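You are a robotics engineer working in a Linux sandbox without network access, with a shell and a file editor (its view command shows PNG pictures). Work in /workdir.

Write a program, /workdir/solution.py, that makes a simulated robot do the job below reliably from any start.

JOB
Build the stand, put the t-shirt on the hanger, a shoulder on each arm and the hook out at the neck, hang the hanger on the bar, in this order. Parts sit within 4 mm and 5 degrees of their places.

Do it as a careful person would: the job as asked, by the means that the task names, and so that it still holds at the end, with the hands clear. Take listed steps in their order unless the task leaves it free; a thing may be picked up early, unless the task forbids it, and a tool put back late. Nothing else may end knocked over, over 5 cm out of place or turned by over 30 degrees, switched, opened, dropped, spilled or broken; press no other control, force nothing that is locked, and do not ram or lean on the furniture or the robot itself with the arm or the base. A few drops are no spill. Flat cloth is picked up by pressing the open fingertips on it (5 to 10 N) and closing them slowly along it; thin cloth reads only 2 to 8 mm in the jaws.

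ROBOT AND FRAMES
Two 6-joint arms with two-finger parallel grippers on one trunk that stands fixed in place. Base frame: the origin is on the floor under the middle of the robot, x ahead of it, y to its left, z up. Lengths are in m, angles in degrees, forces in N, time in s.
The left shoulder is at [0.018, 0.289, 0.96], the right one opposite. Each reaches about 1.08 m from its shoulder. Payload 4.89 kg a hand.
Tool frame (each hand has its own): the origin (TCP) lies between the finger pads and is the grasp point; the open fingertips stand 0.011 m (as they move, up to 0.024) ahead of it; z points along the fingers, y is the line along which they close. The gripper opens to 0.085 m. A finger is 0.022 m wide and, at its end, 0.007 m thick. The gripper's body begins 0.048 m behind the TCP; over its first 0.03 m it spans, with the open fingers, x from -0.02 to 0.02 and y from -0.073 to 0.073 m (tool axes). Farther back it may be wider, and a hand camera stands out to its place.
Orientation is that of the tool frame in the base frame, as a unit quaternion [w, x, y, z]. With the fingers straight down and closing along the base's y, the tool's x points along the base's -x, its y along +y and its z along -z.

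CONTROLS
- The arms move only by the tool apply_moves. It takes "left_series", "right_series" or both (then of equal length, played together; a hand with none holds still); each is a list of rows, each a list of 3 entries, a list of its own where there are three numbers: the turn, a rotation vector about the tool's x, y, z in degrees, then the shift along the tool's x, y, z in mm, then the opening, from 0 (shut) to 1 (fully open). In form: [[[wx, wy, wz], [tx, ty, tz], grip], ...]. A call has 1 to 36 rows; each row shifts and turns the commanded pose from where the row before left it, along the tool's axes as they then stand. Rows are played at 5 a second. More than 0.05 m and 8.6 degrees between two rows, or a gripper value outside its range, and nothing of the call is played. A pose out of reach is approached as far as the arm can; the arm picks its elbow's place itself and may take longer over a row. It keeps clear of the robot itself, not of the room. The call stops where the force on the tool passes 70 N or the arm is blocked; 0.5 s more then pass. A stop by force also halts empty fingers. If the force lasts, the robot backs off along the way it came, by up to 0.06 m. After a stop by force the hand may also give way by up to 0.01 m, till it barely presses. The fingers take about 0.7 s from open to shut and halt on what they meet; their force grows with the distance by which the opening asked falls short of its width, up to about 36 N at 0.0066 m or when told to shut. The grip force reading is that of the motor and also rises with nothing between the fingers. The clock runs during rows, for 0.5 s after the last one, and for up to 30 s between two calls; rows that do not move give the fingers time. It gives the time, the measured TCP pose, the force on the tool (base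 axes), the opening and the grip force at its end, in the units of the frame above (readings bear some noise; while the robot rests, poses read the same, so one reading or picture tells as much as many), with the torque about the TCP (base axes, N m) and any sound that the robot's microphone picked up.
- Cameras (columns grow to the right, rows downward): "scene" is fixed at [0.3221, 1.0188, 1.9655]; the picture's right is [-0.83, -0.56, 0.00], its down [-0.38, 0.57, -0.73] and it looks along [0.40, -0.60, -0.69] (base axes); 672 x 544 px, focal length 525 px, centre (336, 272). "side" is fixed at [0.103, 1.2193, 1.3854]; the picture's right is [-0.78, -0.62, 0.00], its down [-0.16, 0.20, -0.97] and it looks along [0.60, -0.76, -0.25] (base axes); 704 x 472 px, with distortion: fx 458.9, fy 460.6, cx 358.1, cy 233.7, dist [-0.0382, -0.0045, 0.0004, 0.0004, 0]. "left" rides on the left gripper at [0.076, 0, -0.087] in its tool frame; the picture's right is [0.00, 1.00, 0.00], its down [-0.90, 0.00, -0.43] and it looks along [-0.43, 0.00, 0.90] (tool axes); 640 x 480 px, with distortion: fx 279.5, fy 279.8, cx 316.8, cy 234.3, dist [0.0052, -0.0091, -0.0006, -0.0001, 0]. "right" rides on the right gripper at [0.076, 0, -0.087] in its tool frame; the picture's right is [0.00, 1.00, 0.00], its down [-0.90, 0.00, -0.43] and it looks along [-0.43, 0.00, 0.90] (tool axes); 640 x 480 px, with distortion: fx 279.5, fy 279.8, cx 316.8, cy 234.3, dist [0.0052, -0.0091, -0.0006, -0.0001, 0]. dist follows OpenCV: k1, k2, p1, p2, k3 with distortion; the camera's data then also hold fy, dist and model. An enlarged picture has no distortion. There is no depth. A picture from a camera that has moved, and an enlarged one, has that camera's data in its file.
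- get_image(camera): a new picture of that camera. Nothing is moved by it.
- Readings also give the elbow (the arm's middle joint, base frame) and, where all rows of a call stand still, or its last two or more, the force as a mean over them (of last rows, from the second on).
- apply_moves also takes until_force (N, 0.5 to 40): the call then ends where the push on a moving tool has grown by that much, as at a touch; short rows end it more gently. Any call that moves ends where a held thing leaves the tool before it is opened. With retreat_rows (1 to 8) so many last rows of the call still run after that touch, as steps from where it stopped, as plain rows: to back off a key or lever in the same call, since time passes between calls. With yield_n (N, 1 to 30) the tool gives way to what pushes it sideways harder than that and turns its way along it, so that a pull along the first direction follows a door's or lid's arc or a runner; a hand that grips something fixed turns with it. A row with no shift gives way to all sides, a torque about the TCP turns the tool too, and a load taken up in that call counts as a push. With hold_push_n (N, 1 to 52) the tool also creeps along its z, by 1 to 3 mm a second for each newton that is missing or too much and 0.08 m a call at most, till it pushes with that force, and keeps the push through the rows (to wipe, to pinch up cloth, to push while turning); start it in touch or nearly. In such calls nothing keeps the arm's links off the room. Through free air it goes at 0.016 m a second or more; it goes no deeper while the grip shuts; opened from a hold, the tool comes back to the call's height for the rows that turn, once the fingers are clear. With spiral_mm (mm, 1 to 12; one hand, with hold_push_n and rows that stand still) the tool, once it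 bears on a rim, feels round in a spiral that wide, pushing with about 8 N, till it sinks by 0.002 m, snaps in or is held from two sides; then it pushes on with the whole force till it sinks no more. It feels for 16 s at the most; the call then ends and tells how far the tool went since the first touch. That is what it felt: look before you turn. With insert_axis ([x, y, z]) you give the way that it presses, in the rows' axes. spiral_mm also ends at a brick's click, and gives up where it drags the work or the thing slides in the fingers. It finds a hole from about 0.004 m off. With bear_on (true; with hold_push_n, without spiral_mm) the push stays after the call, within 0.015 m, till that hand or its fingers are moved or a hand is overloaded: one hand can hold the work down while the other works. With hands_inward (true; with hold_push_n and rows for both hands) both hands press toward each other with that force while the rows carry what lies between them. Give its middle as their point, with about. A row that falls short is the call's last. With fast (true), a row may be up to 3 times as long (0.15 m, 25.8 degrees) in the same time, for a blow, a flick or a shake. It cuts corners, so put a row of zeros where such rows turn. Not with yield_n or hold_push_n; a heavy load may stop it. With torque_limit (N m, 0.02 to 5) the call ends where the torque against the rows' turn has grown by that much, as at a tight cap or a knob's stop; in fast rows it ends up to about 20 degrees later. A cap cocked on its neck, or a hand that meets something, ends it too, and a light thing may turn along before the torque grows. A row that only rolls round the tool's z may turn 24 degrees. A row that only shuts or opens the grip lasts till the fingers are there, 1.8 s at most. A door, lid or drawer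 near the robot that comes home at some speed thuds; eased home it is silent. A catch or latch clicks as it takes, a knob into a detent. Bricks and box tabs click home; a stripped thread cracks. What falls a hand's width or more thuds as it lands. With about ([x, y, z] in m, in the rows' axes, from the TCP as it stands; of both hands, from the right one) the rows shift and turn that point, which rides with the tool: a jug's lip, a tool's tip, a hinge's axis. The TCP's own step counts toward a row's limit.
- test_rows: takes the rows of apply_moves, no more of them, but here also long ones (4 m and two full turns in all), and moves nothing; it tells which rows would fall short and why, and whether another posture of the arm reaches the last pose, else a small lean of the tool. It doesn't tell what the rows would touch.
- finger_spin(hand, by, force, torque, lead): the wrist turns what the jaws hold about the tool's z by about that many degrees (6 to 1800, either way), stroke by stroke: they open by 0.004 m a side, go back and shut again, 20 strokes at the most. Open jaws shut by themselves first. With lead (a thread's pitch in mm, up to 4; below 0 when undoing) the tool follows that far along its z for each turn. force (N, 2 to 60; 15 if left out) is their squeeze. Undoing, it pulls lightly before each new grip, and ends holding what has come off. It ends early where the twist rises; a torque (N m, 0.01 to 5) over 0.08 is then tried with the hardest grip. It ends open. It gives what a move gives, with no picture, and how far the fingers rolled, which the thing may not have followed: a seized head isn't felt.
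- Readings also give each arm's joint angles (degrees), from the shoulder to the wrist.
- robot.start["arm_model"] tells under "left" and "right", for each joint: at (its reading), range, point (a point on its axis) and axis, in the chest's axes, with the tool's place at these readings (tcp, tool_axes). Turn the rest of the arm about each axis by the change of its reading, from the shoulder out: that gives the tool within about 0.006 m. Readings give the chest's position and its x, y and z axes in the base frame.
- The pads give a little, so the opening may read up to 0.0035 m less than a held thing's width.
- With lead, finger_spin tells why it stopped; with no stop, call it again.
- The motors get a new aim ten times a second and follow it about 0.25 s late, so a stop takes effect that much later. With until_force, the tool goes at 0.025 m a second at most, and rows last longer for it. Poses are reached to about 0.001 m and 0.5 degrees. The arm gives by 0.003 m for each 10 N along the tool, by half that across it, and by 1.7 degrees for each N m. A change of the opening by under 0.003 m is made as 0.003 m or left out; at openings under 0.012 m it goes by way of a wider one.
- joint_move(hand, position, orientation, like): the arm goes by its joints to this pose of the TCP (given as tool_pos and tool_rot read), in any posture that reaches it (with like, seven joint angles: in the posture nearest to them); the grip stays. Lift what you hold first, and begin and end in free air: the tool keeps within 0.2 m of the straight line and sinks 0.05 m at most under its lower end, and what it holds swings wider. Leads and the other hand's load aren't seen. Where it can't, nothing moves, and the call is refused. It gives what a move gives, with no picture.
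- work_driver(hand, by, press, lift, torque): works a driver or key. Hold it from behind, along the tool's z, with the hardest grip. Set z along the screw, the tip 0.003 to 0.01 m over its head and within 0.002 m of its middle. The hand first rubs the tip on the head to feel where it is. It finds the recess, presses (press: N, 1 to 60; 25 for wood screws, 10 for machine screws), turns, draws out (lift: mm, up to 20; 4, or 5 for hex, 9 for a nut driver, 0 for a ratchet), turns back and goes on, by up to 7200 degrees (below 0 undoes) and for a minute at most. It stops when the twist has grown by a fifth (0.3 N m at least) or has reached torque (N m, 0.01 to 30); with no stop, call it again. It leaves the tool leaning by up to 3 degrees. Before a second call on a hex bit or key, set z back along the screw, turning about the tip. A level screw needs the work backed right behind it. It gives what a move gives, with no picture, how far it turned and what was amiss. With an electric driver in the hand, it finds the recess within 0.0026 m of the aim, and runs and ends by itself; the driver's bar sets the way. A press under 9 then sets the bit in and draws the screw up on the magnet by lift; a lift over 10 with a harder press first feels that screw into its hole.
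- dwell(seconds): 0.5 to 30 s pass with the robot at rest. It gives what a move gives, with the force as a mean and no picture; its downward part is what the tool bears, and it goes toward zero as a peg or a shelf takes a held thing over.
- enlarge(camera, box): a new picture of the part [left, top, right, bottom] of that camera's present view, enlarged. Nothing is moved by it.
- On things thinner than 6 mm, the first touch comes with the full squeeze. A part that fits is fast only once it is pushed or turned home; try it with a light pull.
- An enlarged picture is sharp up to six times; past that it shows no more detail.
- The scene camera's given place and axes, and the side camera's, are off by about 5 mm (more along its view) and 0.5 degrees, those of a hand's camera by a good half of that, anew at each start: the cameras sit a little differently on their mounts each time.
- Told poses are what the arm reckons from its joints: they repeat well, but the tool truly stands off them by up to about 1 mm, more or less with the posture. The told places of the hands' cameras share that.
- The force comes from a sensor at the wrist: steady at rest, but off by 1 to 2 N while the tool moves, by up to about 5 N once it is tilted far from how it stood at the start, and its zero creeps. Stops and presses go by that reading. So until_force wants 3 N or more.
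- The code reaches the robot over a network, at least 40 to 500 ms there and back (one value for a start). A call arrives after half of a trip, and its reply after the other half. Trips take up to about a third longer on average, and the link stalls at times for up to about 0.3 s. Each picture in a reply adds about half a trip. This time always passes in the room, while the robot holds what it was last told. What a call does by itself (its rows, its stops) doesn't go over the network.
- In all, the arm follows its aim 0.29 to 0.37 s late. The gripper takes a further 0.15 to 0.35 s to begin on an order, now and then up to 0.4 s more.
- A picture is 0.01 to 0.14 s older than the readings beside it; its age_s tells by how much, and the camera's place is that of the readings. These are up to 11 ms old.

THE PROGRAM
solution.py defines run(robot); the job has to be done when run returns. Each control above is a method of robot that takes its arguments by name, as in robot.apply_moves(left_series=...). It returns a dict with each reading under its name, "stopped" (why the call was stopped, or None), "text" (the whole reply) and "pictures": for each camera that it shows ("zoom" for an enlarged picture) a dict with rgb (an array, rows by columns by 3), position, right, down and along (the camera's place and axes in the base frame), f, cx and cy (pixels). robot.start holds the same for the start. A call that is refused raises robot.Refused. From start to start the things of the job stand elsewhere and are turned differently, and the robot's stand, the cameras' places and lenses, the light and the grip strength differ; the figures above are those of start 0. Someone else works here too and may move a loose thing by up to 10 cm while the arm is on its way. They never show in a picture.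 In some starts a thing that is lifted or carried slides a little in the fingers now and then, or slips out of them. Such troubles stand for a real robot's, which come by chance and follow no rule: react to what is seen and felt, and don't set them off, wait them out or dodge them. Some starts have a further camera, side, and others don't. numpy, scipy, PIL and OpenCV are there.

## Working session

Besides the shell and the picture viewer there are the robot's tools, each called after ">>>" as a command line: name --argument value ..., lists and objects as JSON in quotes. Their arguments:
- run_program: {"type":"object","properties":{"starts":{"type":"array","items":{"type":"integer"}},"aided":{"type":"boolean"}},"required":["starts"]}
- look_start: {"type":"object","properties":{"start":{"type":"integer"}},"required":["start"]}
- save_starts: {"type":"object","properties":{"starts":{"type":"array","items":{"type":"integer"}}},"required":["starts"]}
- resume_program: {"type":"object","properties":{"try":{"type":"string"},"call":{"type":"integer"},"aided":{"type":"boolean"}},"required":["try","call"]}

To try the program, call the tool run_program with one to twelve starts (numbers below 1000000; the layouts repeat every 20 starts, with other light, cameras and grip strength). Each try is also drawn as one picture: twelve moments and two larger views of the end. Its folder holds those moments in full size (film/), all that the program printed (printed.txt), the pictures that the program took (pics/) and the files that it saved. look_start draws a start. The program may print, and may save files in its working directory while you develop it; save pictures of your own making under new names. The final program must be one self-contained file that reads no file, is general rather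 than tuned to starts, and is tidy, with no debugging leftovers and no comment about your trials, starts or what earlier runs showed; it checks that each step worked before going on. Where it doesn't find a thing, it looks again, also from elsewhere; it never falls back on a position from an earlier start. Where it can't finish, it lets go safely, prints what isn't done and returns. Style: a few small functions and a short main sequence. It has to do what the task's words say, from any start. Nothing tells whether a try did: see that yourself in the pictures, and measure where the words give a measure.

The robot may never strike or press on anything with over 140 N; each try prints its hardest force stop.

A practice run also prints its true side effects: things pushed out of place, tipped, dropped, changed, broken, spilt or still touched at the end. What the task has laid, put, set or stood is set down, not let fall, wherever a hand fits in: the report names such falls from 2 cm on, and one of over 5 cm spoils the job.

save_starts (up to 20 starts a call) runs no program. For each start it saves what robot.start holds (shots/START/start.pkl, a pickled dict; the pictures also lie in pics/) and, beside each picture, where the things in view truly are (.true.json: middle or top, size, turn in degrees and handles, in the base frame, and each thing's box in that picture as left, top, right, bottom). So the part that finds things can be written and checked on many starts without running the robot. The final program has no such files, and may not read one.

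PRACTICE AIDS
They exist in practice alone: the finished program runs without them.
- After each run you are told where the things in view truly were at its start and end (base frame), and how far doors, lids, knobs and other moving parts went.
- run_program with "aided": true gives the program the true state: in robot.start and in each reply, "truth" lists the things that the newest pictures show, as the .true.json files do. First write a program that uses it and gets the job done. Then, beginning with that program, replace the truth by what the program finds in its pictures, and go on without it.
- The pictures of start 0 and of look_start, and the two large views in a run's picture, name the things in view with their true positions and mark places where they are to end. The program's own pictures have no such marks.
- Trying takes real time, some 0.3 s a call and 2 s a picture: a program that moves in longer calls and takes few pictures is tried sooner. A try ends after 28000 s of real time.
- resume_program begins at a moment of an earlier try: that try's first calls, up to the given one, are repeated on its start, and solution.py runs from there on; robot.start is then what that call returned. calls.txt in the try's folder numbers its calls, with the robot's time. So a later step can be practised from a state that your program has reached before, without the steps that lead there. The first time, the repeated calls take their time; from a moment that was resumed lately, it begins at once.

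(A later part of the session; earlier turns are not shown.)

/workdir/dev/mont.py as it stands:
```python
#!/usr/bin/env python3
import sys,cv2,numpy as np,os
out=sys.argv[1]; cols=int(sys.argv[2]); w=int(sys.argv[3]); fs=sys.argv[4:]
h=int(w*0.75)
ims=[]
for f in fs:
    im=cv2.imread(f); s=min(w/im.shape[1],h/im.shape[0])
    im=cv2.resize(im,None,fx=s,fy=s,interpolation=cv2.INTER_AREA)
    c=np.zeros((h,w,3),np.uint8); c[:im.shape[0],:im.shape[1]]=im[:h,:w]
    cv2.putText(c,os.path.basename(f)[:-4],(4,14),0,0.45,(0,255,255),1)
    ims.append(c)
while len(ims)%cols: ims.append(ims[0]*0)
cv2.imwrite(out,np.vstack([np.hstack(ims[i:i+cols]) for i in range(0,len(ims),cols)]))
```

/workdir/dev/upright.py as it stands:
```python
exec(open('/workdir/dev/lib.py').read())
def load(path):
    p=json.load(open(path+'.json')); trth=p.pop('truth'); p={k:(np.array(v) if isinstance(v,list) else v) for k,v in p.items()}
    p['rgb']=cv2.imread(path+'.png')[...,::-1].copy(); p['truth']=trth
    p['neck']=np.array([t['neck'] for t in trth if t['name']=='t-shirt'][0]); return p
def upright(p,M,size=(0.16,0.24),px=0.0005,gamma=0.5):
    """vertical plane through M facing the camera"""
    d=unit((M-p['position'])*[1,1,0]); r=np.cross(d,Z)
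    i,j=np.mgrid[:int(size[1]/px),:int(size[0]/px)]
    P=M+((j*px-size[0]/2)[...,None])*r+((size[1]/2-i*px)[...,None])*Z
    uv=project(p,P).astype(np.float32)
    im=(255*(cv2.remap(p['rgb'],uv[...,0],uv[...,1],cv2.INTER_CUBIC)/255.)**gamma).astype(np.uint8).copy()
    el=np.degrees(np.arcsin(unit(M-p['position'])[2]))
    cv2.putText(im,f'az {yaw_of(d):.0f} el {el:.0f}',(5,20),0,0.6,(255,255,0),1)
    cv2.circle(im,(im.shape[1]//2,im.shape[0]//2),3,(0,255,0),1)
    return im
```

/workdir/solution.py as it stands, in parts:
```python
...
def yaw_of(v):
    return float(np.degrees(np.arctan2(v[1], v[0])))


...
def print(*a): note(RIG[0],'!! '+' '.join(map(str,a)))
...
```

```bash
cd /workdir; for n in 1 13 16; do echo "== $n"; cut -c11-260 runs/025_start$n/log.txt | sed 's/ FL .*TL/ TL/; s/hanger.*neckH/neckH/; s/  */ /g'; done
```

```text
== 1
t=0.0] {} 
t=1.1] cal 0.2,-1.4,-2.5 #1:79
t=3.0] cal 1.9,0.6,2.1 #2:77
t=36.3] sleeve err [-1,-6,-1] 
t=67.6] neck az -97 at [46,-0,-318] err [15,7,-20] 0.93 0.80 0.36 1.17
t=70.9] b gaps 0.002 0.0432 F [0.3 2.5 3.7] neckR [26,22,66] 
t=73.8] c gaps 0.002 0.0432 F [1.5 3.2 3.3] neckR [51,42,41] 
t=76.3] d gaps 0.002 0.0016 F [0.9 3.3 3.4] neckR [56,31,45] 
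t=86.4] hung gaps 0.0516 0.0016 F [ 1.2 1. -1.5] neckR [24,25,231] 
t=101.6] pick left hanger 1.00 err [-1,1,1] y-97 t90 gap 0.0064 #3:83
t=101.6] measured [0.8,0.0,0.2] [ 0. 4.1423 -0. ] #4:20
t=130.6] e gaps 0.006 0.0016 F [ 2.2 0.1 -1. ] neckR [46,22,227] tip [227,1,-117] TL [0.0688 0.1017 0.2629] neckH [210,-11,-325] sl ['94,11,-382', '260,5,-371'] 
t=134.8] f gaps 0.006 0.0016 F [ 1.6 0.9 -1.6] neckR [38,22,230] tip [182,-0,-74] TL [0.0514 0.1229 0.2473] neckH [169,-6,-284] sl ['55,11,-342', '215,18,-329'] 
t=138.4] g gaps 0.006 0.0016 F [ 0.2 -1.1 -0.5] neckR [64,-146,159] tip [113,-1,-41] TL [-0.244 0.1364 0.4544] neckH [238,-20,-208] sl ['224,27,-313', '294,-47,-214'] 
t=141.3] h gaps 0.006 0.0016 F [-0.8 -0.7 0. ] neckR [151,-67,139] tip [52,0,20] TL [-0.0508 0.1215 0.3295] neckH [98,-12,-175] sl ['20,33,-268', '158,-18,-206'] 
t=148.6] !! the hanger did not go into the neck [-1.1 -1.3 -0.9] [-0.1 -0.3 0. ] [ 0. -0.8 0. ] [ 0. -1.4 0.2] [-0.3 -1.2 -0.6]
t=153.7] measured [-2.3,0.0,-4.1] [-0. -0.9137 -0. ] #5:17
t=157.8] 1e gaps 0.006 0.0016 F [ 2. 0.6 -0.9] neckR [17,93,206] tip [228,1,-117] TL [0.1443 0.1173 0.253 ] neckH [155,-3,-309] sl ['29,10,-337', '179,23,-371'] 
t=161.1] 1f gaps 0.006 0.0016 F [ 2.9 0.6 -2.2] neckR [20,88,209] tip [181,-0,-73] TL [0.052 0.1036 0.1832] neckH [115,-5,-267] sl ['-10,13,-299', '141,18,-328'] 
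t=165.4] 1g gaps 0.006 0.0016 F [-0.3 -0.7 -0.2] neckR [108,-107,157] tip [112,0,-41] TL [-0.1409 0.1114 0.3319] neckH [236,-9,-201] sl ['208,24,-318', '305,-1,-208'] 
t=168.3] 1h gaps 0.006 0.0016 F [ 0.1 -1. -0.1] neckR [150,-70,137] tip [53,-0,18] TL [0.0368 0.1201 0.2404] neckH [101,-11,-176] sl ['31,34,-271', '164,-1,-207'] 
t=175.5] !! GAVE UP Failed('the hanger did not go into the neck') [-0.7 -0.6 -0.5] [ 0.1 -0.7 0. ] [ 0.1 -1.4 -1.1] [-0.1 -0.7 -0.3] [-0.3 -1.7 0.3]
== 13
t=0.0] {'opening': 0.3, 'entry': 118, 'deep': 0.026, 'deeper': 0.03, 'dip': -35, 'crux': -10, 'radius': 0.238} 
t=1.4] cal 0.8,-1.1,2.8 #1:79
t=2.6] cal 2.1,0.9,-0.1 #2:76
t=30.5] sleeve err [-1,-5,-1] 
t=56.9] neck az -84 at [62,-0,-315] err [10,9,-12] 0.98 0.76 0.57 1.28
t=60.3] b gaps 0.002 0.0256 F [-2.1 -0.3 0.3] neckR [28,7,55] 
t=62.6] c gaps 0.002 0.0256 F [-1.7 -0.5 -0.5] neckR [46,18,7] 
t=65.2] d gaps 0.002 0.002 F [-1.9 -0.7 -0.3] neckR [40,11,5] 
t=74.0] hung gaps 0.0512 0.002 F [-1. 0.2 -1.2] neckR [20,24,26] 
t=87.8] pick left hanger 1.00 err [-1,2,1] y-78 t90 gap 0.0068 #3:83
t=87.8] measured [0.9,-0.0,0.3] [-0. 3.4095 -0. ] #4:19
t=103.5] e gaps 0.0064 0.002 F [-0.9 0.2 -1. ] neckR [19,24,27] tip [227,1,-117] TL [0.3832 0.2019 1.0957] neckH [200,-10,-124] sl ['21,2,-378', '206,42,-346'] 
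t=106.0] f gaps 0.0064 0.002 F [-0.2 0.6 -1.1] neckR [21,20,30] tip [181,-2,-73] TL [0.3116 0.2336 1.1214] neckH [157,-15,-83] sl ['2,-2,-351', '168,59,-300'] 
t=109.5] g gaps 0.0064 0.0016 F [ 0.6 0.8 -1.2] neckR [29,-5,33] tip [113,-2,-43] TL [-0.7085 0.1615 0.8708] neckH [111,-23,-66] sl ['253,-19,-343', '275,82,-192'] 
t=112.1] h gaps 0.0064 0.0016 F [-0.7 0.8 -1.5] neckR [34,-23,17] tip [53,1,20] TL [-0.0463 0.2273 1.0788] neckH [77,-25,-3] sl ['163,-39,-270', '88,75,-193'] 
t=116.8] !! the hanger did not go into the neck [-0.4 1.4 -1.6] [-0.5 0.9 -1.2] [-0.1 1. -1.9] [-0.4 1.1 -1.4] [-0.7 1.1 -1.7]
t=122.2] measured [0.0,-0.0,0.4] [-0. 7.5465 -0. ] #5:17
t=126.6] 1e gaps 0.0064 0.0016 F [-1.6 0.3 -1. ] neckR [14,26,29] tip [229,0,-116] TL [0.5425 0.1524 0.9138] neckH [206,-17,-126] sl ['-13,-34,-345', '151,26,-338'] 
t=129.2] 1f gaps 0.0064 0.0016 F [0.8 1.6 1.2] neckR [13,23,32] tip [183,-0,-71] TL [0.5923 0.4528 0.8666] neckH [163,-15,-83] sl ['-41,-27,-316', '103,54,-288'] 
t=133.6] stop None ['heard: thud, thud'] 
t=133.6] 1g gaps 0.0064 0.0016 F [ 0.7 1. -1.2] neckR [38,-10,25] tip [112,0,-45] TL [-0.5806 0.2923 0.9837] neckH [128,-30,-64] sl ['307,-59,-317', '230,86,-227'] 
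t=136.2] 1h gaps 0.0064 0.0016 F [-0.4 1.4 -2.6] neckR [40,-16,28] tip [53,-1,18] TL [-0.052 0.1809 1.1207] neckH [68,-23,-16] sl ['202,-19,-262', '31,79,-197'] 
t=147.4] ear gaps 0.0064 0.0508 F [-1.9 1. -0.8] neckR [477,-158,466] tip [-129,-111,-72] TL [0.177 0.2249 1.1481] neckH [152,-36,-675] sl ['181,-59,-755', '55,59,-747'] [ 1.2 2. -5
t=147.4] !! the collar is not in sight under the hanger 
t=149.2] 1ear gaps 0.0064 0.0508 F [-1.8 1.1 -0.5] neckR [474,-158,468] tip [-129,-111,-74] TL [0.1113 0.2274 1.1846] neckH [161,-38,-672] sl ['189,-64,-752', '66,55,-745'] 
t=149.2] !! GAVE UP Failed('the collar is not in sight under the hanger') 
== 16
t=0.0] {'pinch_lean': 108, 'slide': -0.028, 'tilt': 35, 'dip': -35, 'radius': 0.242, 'crux': -40} 
t=1.0] cal 2.5,-2.0,0.8 #1:77
t=3.0] cal -1.9,2.1,1.2 #2:78
t=38.2] sleeve err [-0,-7,-1] 
t=66.0] neck az -70 at [56,-0,-318] err [0,13,-10] 1.22 1.07
t=69.8] b gaps 0.0032 0.0432 F [ 0.5 0.4 -1.4] neckR [28,16,51] 
t=72.7] c gaps 0.0032 0.0432 F [ 1. 0.4 -1.9] neckR [52,27,8] 
t=75.2] d gaps 0.0032 0.0024 F [ 1.4 0.5 -0.7] neckR [57,11,9] 
t=86.0] hung gaps 0.0508 0.0024 F [ 0.2 -0.2 -0.9] neckR [42,29,36] 
t=100.2] pick left hanger 1.00 err [1,0,1] y-101 t90 gap 0.0065 #3:82
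t=100.2] measured [0.4,0.0,-1.8] [-0. 5.8982 0. ] #4:20
t=123.1] e gaps 0.0059 0.0024 F [ 0.4 0.2 -0.8] neckR [39,33,35] tip [229,-1,-115] TL [-0.3128 -0.0219 -0.1204] neckH [189,-28,-134] sl ['-6,-38,-375', '159,-11,-324'] 
t=126.5] f gaps 0.0059 0.0024 F [-0.6 0.9 0.1] neckR [27,-8,53] tip [181,0,-74] TL [-0.3695 0.0147 -0.2026] neckH [184,-24,-106] sl ['11,-90,-354', '137,-2,-293'] 
t=132.0] g gaps 0.0059 0.0019 F [ 0.4 -1.6 -2.6] neckR [9,-41,39] tip [113,1,-41] TL [ 0.0437 -0.0814 -0.3119] neckH [150,-8,-63] sl ['350,-33,-298', '295,-10,-183'] 
t=135.3] h gaps 0.0059 0.0019 F [-0.1 -1.7 -5.6] neckR [47,-34,33] tip [53,-0,19] TL [-0.2116 -0.0593 -0.2704] neckH [86,-21,-26] sl ['227,5,-269', '164,30,-176'] 
t=151.4] ear gaps 0.0059 0.0513 F [ 0.6 -1.7 -3.7] neckR [478,-173,550] tip [-128,-113,-75] TL [-0.0892 -0.0729 -0.2333] neckH [220,1,-708] sl ['177,-14,-747', '51,51,-744'] [ 0.9 -2.4 -
t=151.4] !! the collar is not in sight under the hanger 
t=154.3] 1ear gaps 0.0059 0.0513 F [ 0.2 -1.9 -4. ] neckR [483,-170,547] tip [-129,-111,-74] TL [-0.1091 -0.0523 -0.2517] neckH [225,-3,-706] sl ['181,-18,-745', '56,47,-744'] 
t=154.3] !! GAVE UP Failed('the collar is not in sight under the hanger') 
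```

```bash
cd /workdir && for n in 2 5 10 11 12 18; do echo "== $n"; cut -c11-260 runs/025_start$n/log.txt | grep -E "sleeve|neck az| d gaps|hung|!!|h gaps|measured" | sed 's/ FL .*TL[^]]*]//; s/hanger.*neckH/neckH/; s/  */ /g; s/ sl .*//' | cut -c1-130; done; cat dev/g.sh; dev/g.sh 6 320 $(for n in 1 5 11 12 13 16 18 10; do for m in b c d; do echo runs/025_start$n/${m}_right.png; done; done)
```

```text
== 2
t=33.6] sleeve err [1,-7,-1] 
t=62.5] neck az -66 at [66,0,-316] err [7,1,-2] 1.02 0.84 0.89 1.28
t=70.7] d gaps 0.002 0.0015 F [-4.9 1.4 2.7] neckR [42,11,-3] 
t=81.7] hung gaps 0.0515 0.0015 F [-0.9 -0.1 0. ] neckR [18,29,12] 
t=95.3] measured [4.2,-0.0,3.4] [ 0. 11.8546 0. ] #4:15
t=149.5] h gaps 0.0067 0.0015 F [ 0.6 1.2 -4. ] neckR [28,9,27] tip [53,-0,19] neckH [44,-18,-2]
t=155.9] !! the hanger did not go into the neck [-0.4 1.7 -3.3] [ 0.2 1.5 -5. ] [ 0. 1.4 -3.4] [ 0.2 1.1 -3.5] [-0.3 1.6 -3.8]
== 5
t=37.9] sleeve err [-0,-3,-1] 
t=74.3] neck az -30 at [38,0,-310] err [False] 0.50 0.60 0.91 0.51 0.34
t=85.1] d gaps 0.002 0.0015 F [-0.8 1.3 2.5] neckR [45,30,74] 
t=98.0] hung gaps 0.0512 0.0013 F [-0.2 0. -0.3] neckR [34,94,153] 
t=113.2] measured [0.0,-0.0,-0.7] [ 0. 4.2493 -0. ] #4:21
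t=142.6] h gaps 0.0065 0.0013 F [-0.4 0.9 -0.7] neckR [115,-29,124] tip [52,1,19] neckH [63,-2,-135]
t=151.2] !! the hanger did not go into the neck [-0.6 0.8 -0.9] [-0.3 0.5 -1.3] [-0.4 0.6 -0.9] [-0.2 0.3 -0.9] [-0.5 0. -0.8]
t=156.1] measured [1.1,-0.0,-0.7] [ 0. 0.6487 -0. ] #5:20
t=172.7] 1h gaps 0.0065 0.0013 F [-0.9 0.6 -0.4] neckR [118,-34,127] tip [52,-0,19] neckH [67,-2,-141]
t=181.2] !! GAVE UP Failed('the hanger did not go into the neck') [ 0.4 0.1 -1.5] [-0.6 0.6 -1.3] [-0.6 0.3 -1.3] [ 0. 0.2 -1.2] [
== 10
t=36.2] sleeve err [-0,-6,-1] 
t=69.5] neck az -87 at [51,0,-318] err [17,6,-24] 0.91 0.72 0.25 1.25
t=77.6] d gaps 0.0024 0.0015 F [-1. 2.4 -8.4] neckR [54,25,44] 
t=86.9] hung gaps 0.0517 0.0013 F [ 0.6 -0.3 -3. ] neckR [-6,87,189] 
t=100.6] measured [0.6,0.0,-0.6] [ 0. 2.8361 -0. ] #4:21
t=133.2] h gaps 0.0064 0.0013 F [ 2.3 -0.5 -0.7] neckR [112,-81,119] tip [52,0,20] neckH [116,2,-135]
t=140.1] !! the hanger did not go into the neck [ 2.2 -0.7 -0.3] [ 2.4 -0.6 -0.7] [ 2.1 -0.1 -1.1] [ 2.2 -0.5 -0.6] [ 2.4 -0.6 -0.
t=144.8] measured [1.1,0.0,-1.0] [0. 0.9652 0. ] #5:20
t=159.2] 1h gaps 0.0064 0.0013 F [ 2.3 -0.5 -0.8] neckR [104,-74,125] tip [53,1,20] neckH [109,13,-132]
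t=166.2] !! GAVE UP Failed('the hanger did not go into the neck') [ 2.3 -0.9 -0.4] [ 2.2 -0.4 -0.6] [ 2.6 -0.5 -0.5] [ 2.7 -0.3 -0
== 11
t=34.4] sleeve err [2,-5,-1] 
t=65.2] neck az -20 at [45,-0,-311] err [False] 0.50 0.80 1.25 0.59 0.40
t=75.0] d gaps 0.0021 0.0024 F [-2.3 0.5 -0.6] neckR [65,20,23] 
t=85.8] hung gaps 0.0508 0.0024 F [-0.3 -0.1 -0.2] neckR [56,13,50] 
t=99.9] measured [0.3,-0.0,-0.8] [0. 5.516 0. ] #4:23
t=127.1] h gaps 0.0063 0.0024 F [ 0.7 0.7 -1.5] neckR [66,11,35] tip [53,1,19] neckH [39,-37,-35]
t=133.8] !! the hanger did not go into the neck [ 0.8 0.5 -1.6] [ 0.7 0.7 -1.5] [ 0.7 0.7 -1.1] [ 0.9 0.6 -1.3] [ 0.9 0.5 -1.3]
t=139.3] measured [0.9,0.0,1.7] [ 0. -0.1063 -0. ] #5:22
t=153.6] 1h gaps 0.0063 0.0024 F [ 0.4 0.5 -1.4] neckR [64,10,39] tip [54,-0,19] neckH [41,-34,-37]
t=160.0] !! GAVE UP Failed('the hanger did not go into the neck') [ 1. 0.9 -1.4] [ 0.5 0.5 -1.1] [ 0.5 0.4 -1.3] [ 0.4 0.7 -1.2] [
== 12
t=35.3] sleeve err [-0,-5,-1] 
t=68.2] neck az -20 at [45,-0,-318] err [False] 0.48 0.86 0.91 0.47 0.00
t=79.4] d gaps 0.0019 0.0026 F [ 2.5 -4. 0.8] neckR [63,16,12] 
t=90.8] hung gaps 0.0512 0.0026 F [ 0.7 -2.3 0.1] neckR [35,39,33] 
t=105.6] measured [-0.2,-0.0,-0.7] [-0. 3.5236 0. ] #4:20
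t=150.9] h gaps 0.0067 0.0026 F [ 0.2 -1. -0.3] neckR [57,8,35] tip [52,0,20] neckH [42,-32,-29]
t=158.8] !! the hanger did not go into the neck [-0.2 -1.4 0. ] [-0.5 -1.2 0.4] [-0.2 -0.6 0.1] [ 0. -1.3 0.5] [ 0.1 -0.9 0.1]
t=163.4] measured [-0.3,0.0,-1.4] [ 0. 1.9827 -0. ] #5:19
t=178.1] 1h gaps 0.0067 0.0026 F [-0.3 -0.8 -0.4] neckR [57,5,36] tip [52,-1,19] neckH [45,-32,-30]
t=185.9] !! GAVE UP Failed('the hanger did not go into the neck') [ 0. -1.2 -0.4] [-0.3 -0.7 0.1] [ 0.1 -1.1 0. ] [-0.5 -0.9 -0.1]
== 18
t=33.4] sleeve err [-1,-5,-1] 
t=57.5] neck az -69 at [53,-0,-314] err [5,17,-21] 1.02 1.06
t=66.0] d gaps 0.0021 0.0024 F [-2.1 4.6 0.7] neckR [53,15,0] 
t=75.7] hung gaps 0.0507 0.0024 F [-0.3 0.4 -1.1] neckR [37,22,37] 
t=89.7] measured [-0.3,-0.0,-0.1] [-0. 2.8294 -0. ] #4:23
t=112.8] h gaps 0.0063 0.0024 F [ 0. -1.1 0.1] neckR [49,6,42] tip [53,1,18] neckH [44,-20,-29]
t=126.3] !! the collar is not in sight under the hanger 
t=128.8] !! GAVE UP Failed('the collar is not in sight under the hanger') 
#!/bin/bash
# montage with gamma: g.sh cols width files -> /tmp/m1.png
python3 /workdir/dev/mont.py /tmp/m1.png "$@"
python3 -c "
import cv2,numpy as np
im=cv2.imread('/tmp/m1.png'); cv2.imwrite('/tmp/m1.png',(255*(im/255.)**0.6).astype(np.uint8))"
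```

View /tmp/m1.png

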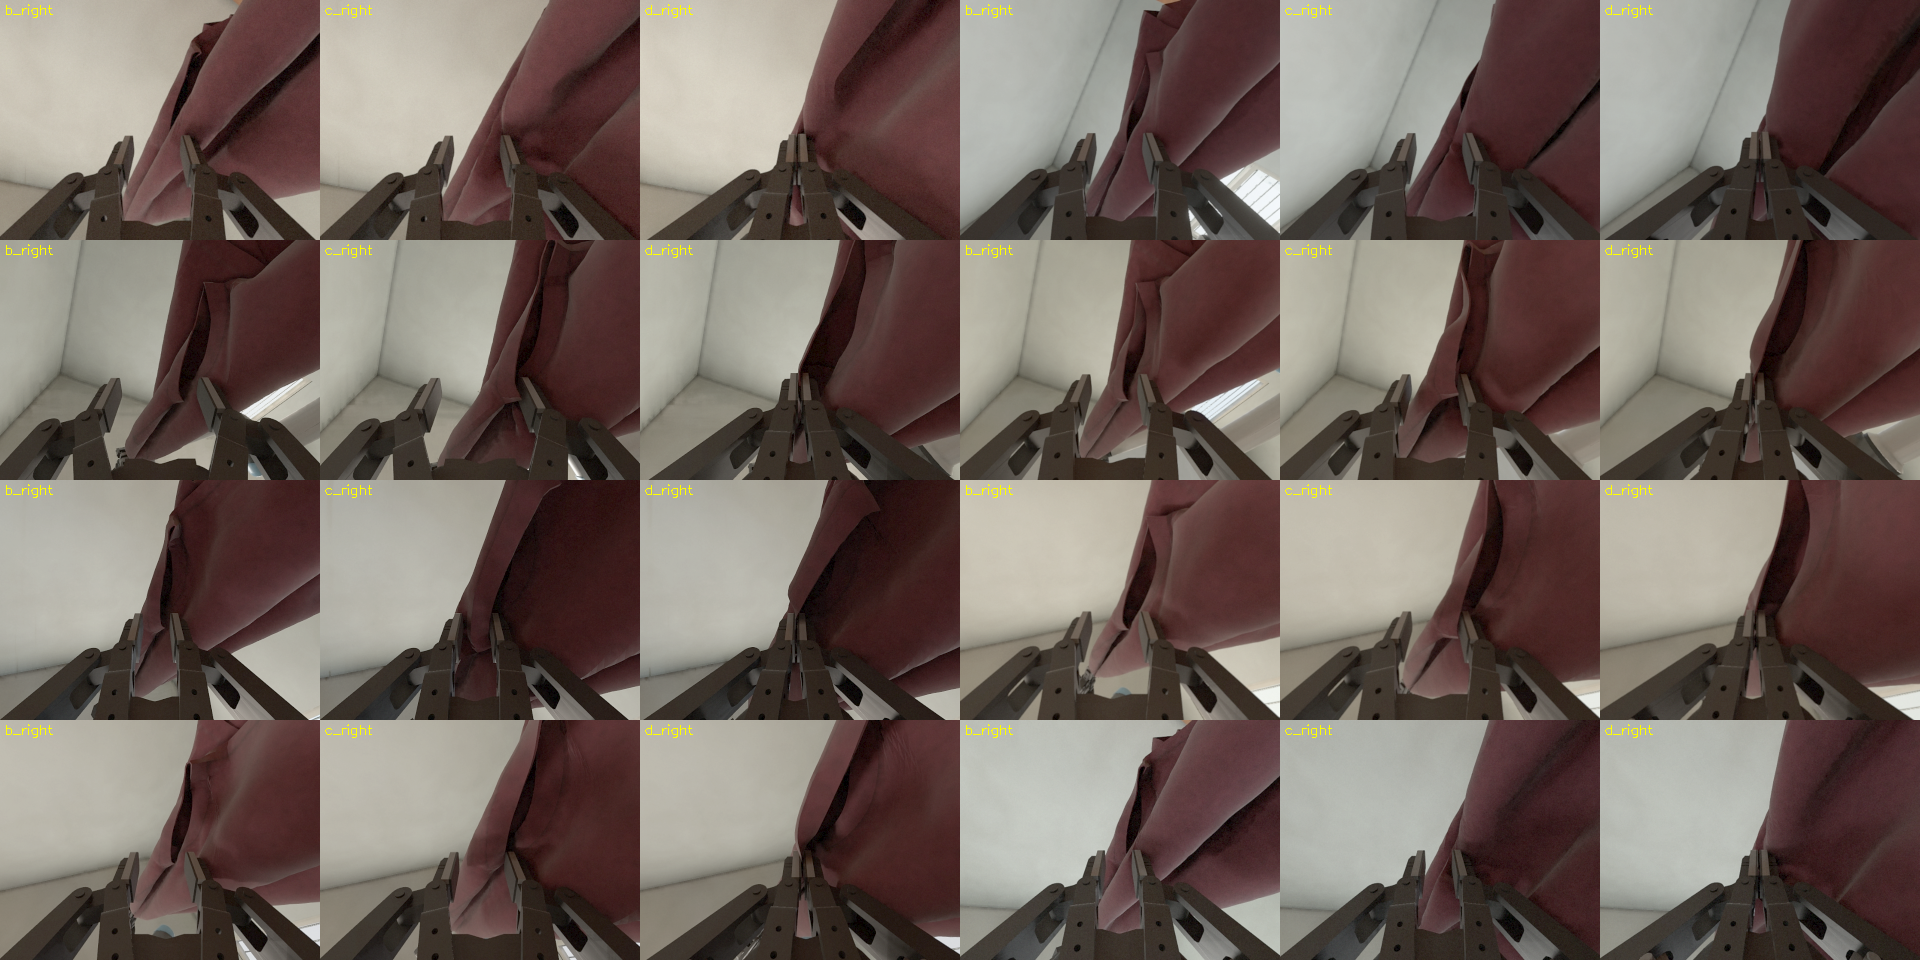

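```bash
cd /workdir && dev/g.sh 6 320 $(for n in 13/ 13/1 2/ 16/ 18/; do for m in e_right f_right f_scene g_right h_right h_scene; do echo runs/025_start$n${m}.png; done; done)
```

```text
(no output)
```

View /tmp/m1.png

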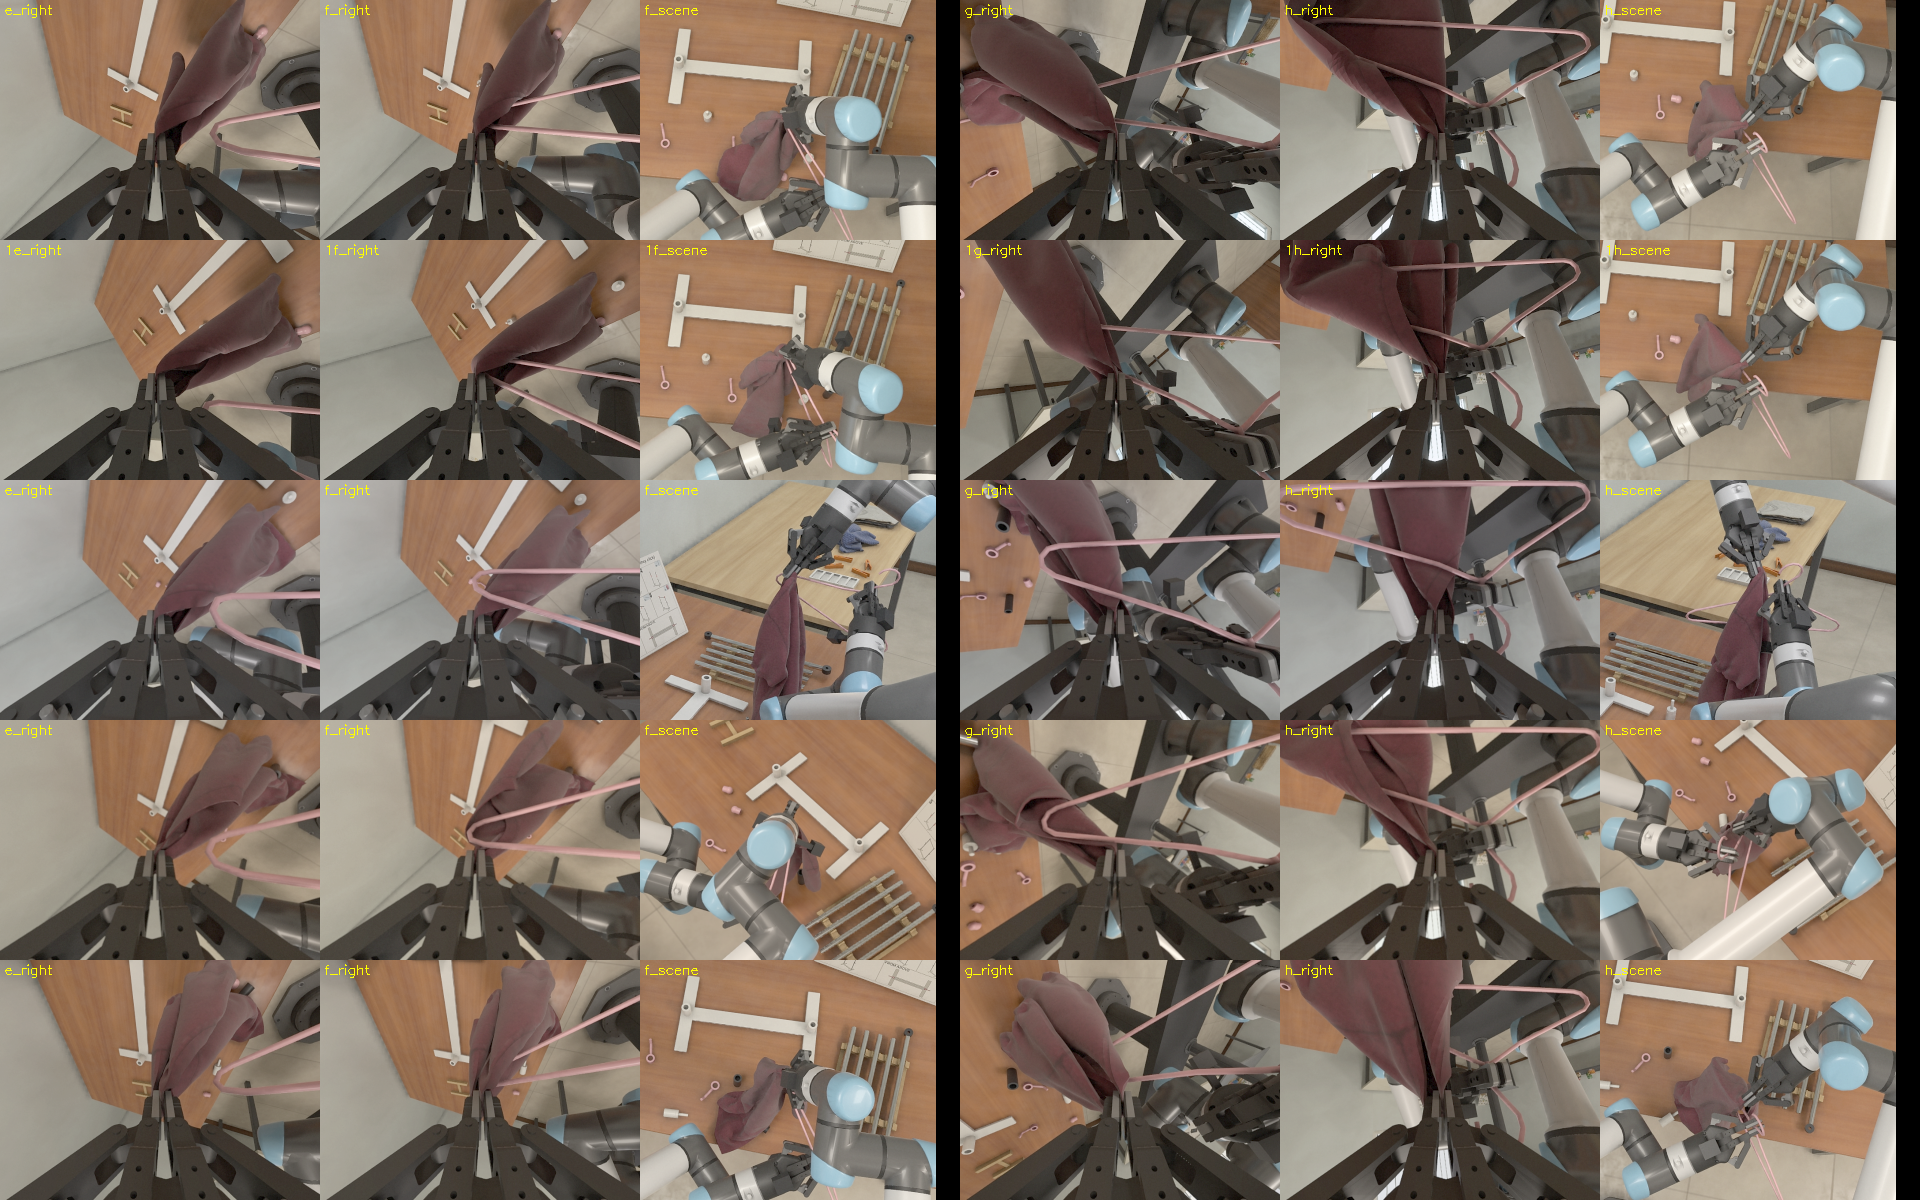

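```bash
cd /workdir; ls runs/024_start*/*h_scene.png; dev/g.sh 6 320 $(for p in $(ls runs/024_start*/*h_scene.png | sed 's/h_scene.png//'); do for m in e_right f_right g_right h_right h_scene j_right; do echo $p$m.png; done; done | while read f; do [ -f $f ] && echo $f || echo start0/pics/000_left.png; done)
```

```text
runs/024_start1/1h_scene.png
runs/024_start1/h_scene.png
runs/024_start10/1h_scene.png
runs/024_start10/h_scene.png
runs/024_start12/1h_scene.png
runs/024_start12/h_scene.png
```

View /tmp/m1.png

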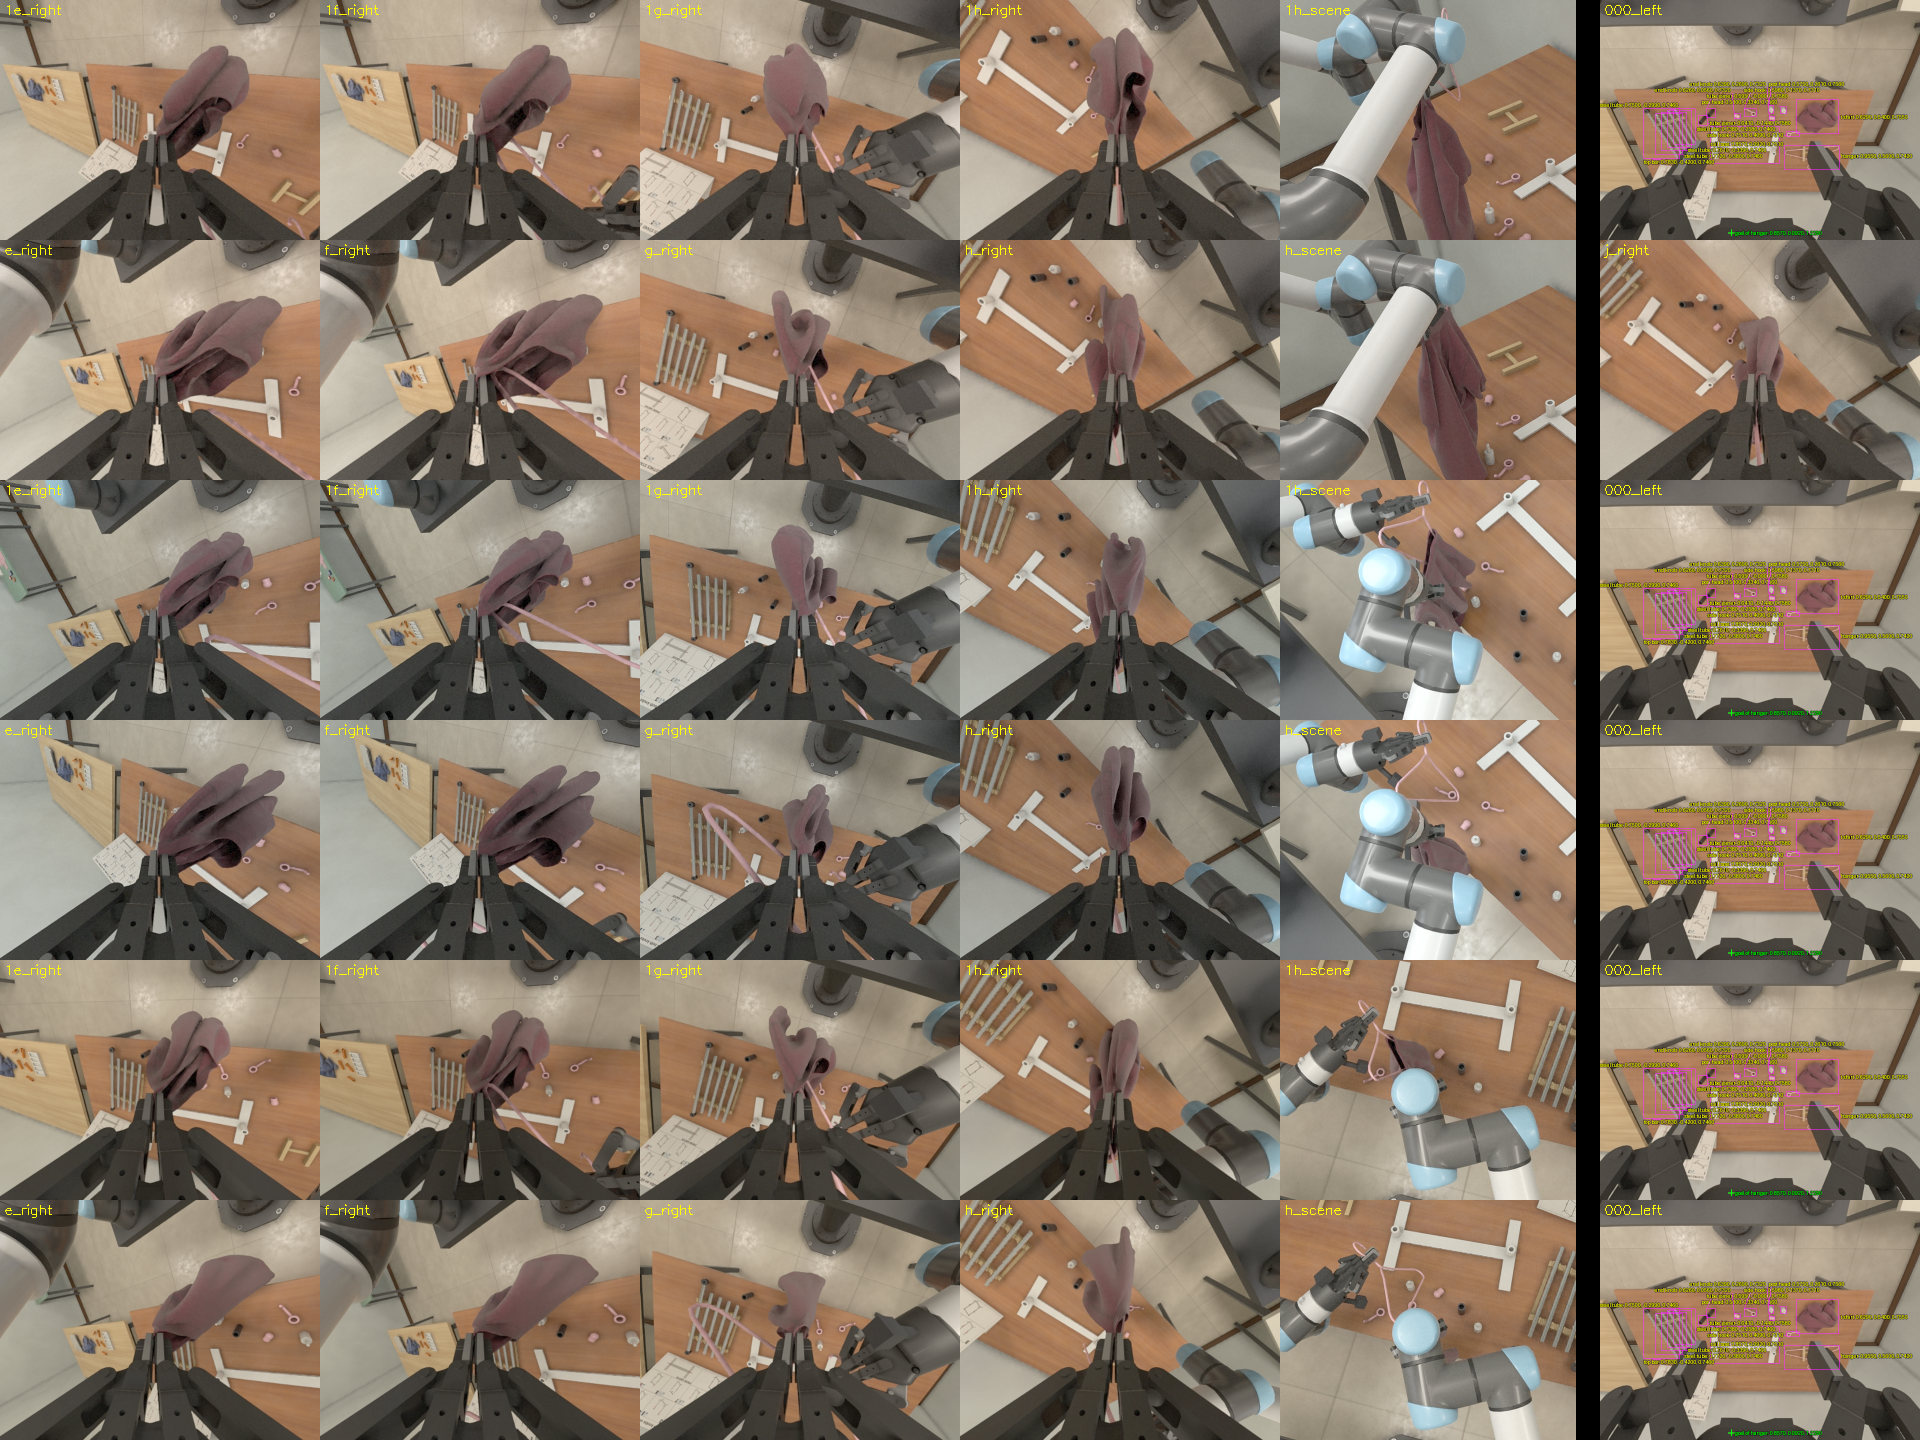

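```bash
cd /workdir && cat > /tmp/t1.py <<'E'
exec(open('/workdir/dev/upright.py').read())
import re
for run,pat in (('025','neck*'),('024','neck*_[01]'),('022','a[01]_right')):
  for d in sorted(glob.glob(f'runs/{run}_start*')):
    out=[]
    for f in sorted(glob.glob(f'{d}/{pat}.json'))[:5]:
        p=json.load(open(f)); s=[t for t in p['truth'] if t['name']=='t-shirt']
        if not s: continue
        s=s[0]; L=np.array(p['tools'][0]); out.append(f"{yaw_of(s['neck']-L[:3,3]):.0f}")
    if out: print(d[5:],'gap',p['gaps'][0],' '.join(out),'|',[(round(yaw_of(c-L[:3,3])),round(1000*np.linalg.norm((c-L[:3,3])[:2])),round(1000*(L[2,3]-c[2]))) for c in np.array(s['own_corners'][:3])],((s['own_corners'][3]-L[:3,3])@L[:3,:3]*1000).round())
E
python3 /tmp/t1.py; grep -n -A16 "def lift_by_sleeve\|def take_sleeve" runs/022_start1/solution.py | cut -c1-220; grep -n "SLEEVE_UP *=" runs/02[24]_start1/solution.py; grep -n "SLEEVE_UP\]" runs/024_start1/solution.py; ls runs/017_start1* | head -40 | tr '\n' ' '
```

```text
025_start1 gap 0.002 -97 -95 -95 -95 | [(67, 6, 406), (101, 52, 588), (-145, 79, 562)] [ 9.  1. 37.]
025_start10 gap 0.0024 -86 -87 -85 -86 | [(-67, 6, 405), (95, 42, 588), (-156, 82, 560)] [ 6.  4. 35.]
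025_start11 gap 0.0021 -25 -22 -21 -20 -21 | [(147, 11, 396), (125, 58, 579), (-127, 59, 550)] [11.  4. 35.]
025_start12 gap 0.0019 -19 -19 -20 -20 -19 | [(99, 23, 408), (134, 63, 590), (-126, 47, 562)] [12.  7. 28.]
025_start13 gap 0.002 -85 -85 -85 -85 | [(-155, 6, 403), (93, 39, 586), (-163, 84, 557)] [15. -4. 33.]
025_start16 gap 0.0032 -73 -70 | [(-175, 5, 411), (83, 41, 594), (-151, 74, 563)] [12. -2. 30.]
025_start18 gap 0.0021 -72 -70 | [(-112, 9, 398), (108, 48, 579), (-156, 80, 552)] [12.  7. 24.]
025_start2 gap 0.002 -65 -66 -66 -66 | [(172, 14, 407), (90, 36, 590), (-154, 90, 560)] [14.  3. 39.]
025_start5 gap 0.002 -30 -29 -29 -29 -29 | [(145, 13, 396), (124, 57, 578), (-135, 59, 549)] [12.  5. 35.]
024_start1 gap 0.002 -53 -53 -49 -49 | [(130, 8, 398), (129, 53, 578), (-131, 86, 550)] [ 6.  3. 34.]
024_start10 gap 0.002 -53 -53 | [(-167, 13, 402), (107, 49, 584), (-144, 80, 557)] [ 5.  2. 37.]
024_start11 gap 0.0018 -39 -39 -37 -37 | [(140, 10, 406), (118, 54, 590), (-139, 54, 561)] [12.  7. 29.]
024_start12 gap 0.0016 -50 -50 | [(142, 7, 406), (110, 52, 588), (-140, 70, 560)] [21.  5. 27.]
024_start13 gap 0.002 -20 -20 -20 -20 | [(-178, 3, 407), (133, 44, 590), (-115, 77, 562)] [13.  6. 27.]
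024_start16 gap 0.0035 -11 -11 -42 -42 | [(-158, 61, 382), (127, 64, 569), (-108, 130, 445)] [22.  2. 14.]
024_start2 gap 0.002 -5 -5 -16 -16 | [(129, 15, 400), (144, 47, 583), (-81, 66, 554)] [ 7. -1. 39.]
024_start5 gap 0.0027 -44 -44 -35 -35 | [(156, 30, 396), (117, 62, 577), (-120, 70, 550)] [23. -3. 32.]
runs/024_start1/solution.py:1339:SLEEVE_UP = tool([0.58, 0.15, 1.39], 20, 15, 22)
1389:    rig.go('left', [shifted(T, 0.256 * Z), tool(SLEEVE_UP[:3, 3] + 0.22 * Y, 70, 8), SLEEVE_UP], step=0.048, swing=8.5, rest=8)
runs/017_start1: a.png b.png c.png calls.txt d.png e.png el.png es.png et.png film.png log.txt printed.txt solution.py  runs/017_start10: a.png b.png c.png calls.txt d.png e.png el.png es.png f.png film.png fl.png fs.png g.png gl.png gs.png log.txt printed.txt solution.py  runs/017_start11: a.png b.png c.png calls.txt Traceback (most recent call last):
  File "/tmp/t1.py", line 10, in <module>
    if out: print(d[5:],'gap',p['gaps'][0],' '.join(out),'|',[(round(yaw_of(c-L[:3,3])),round(1000*np.linalg.norm((c-L[:3,3])[:2])),round(1000*(L[2,3]-c[2]))) for c in np.array(s['own_corners'][:3])],((s['own_corners'][3]-L[:3,3])@L[:3,:3]*1000).round())
                              ~^^^^^^^^
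KeyError: 'gaps'
```

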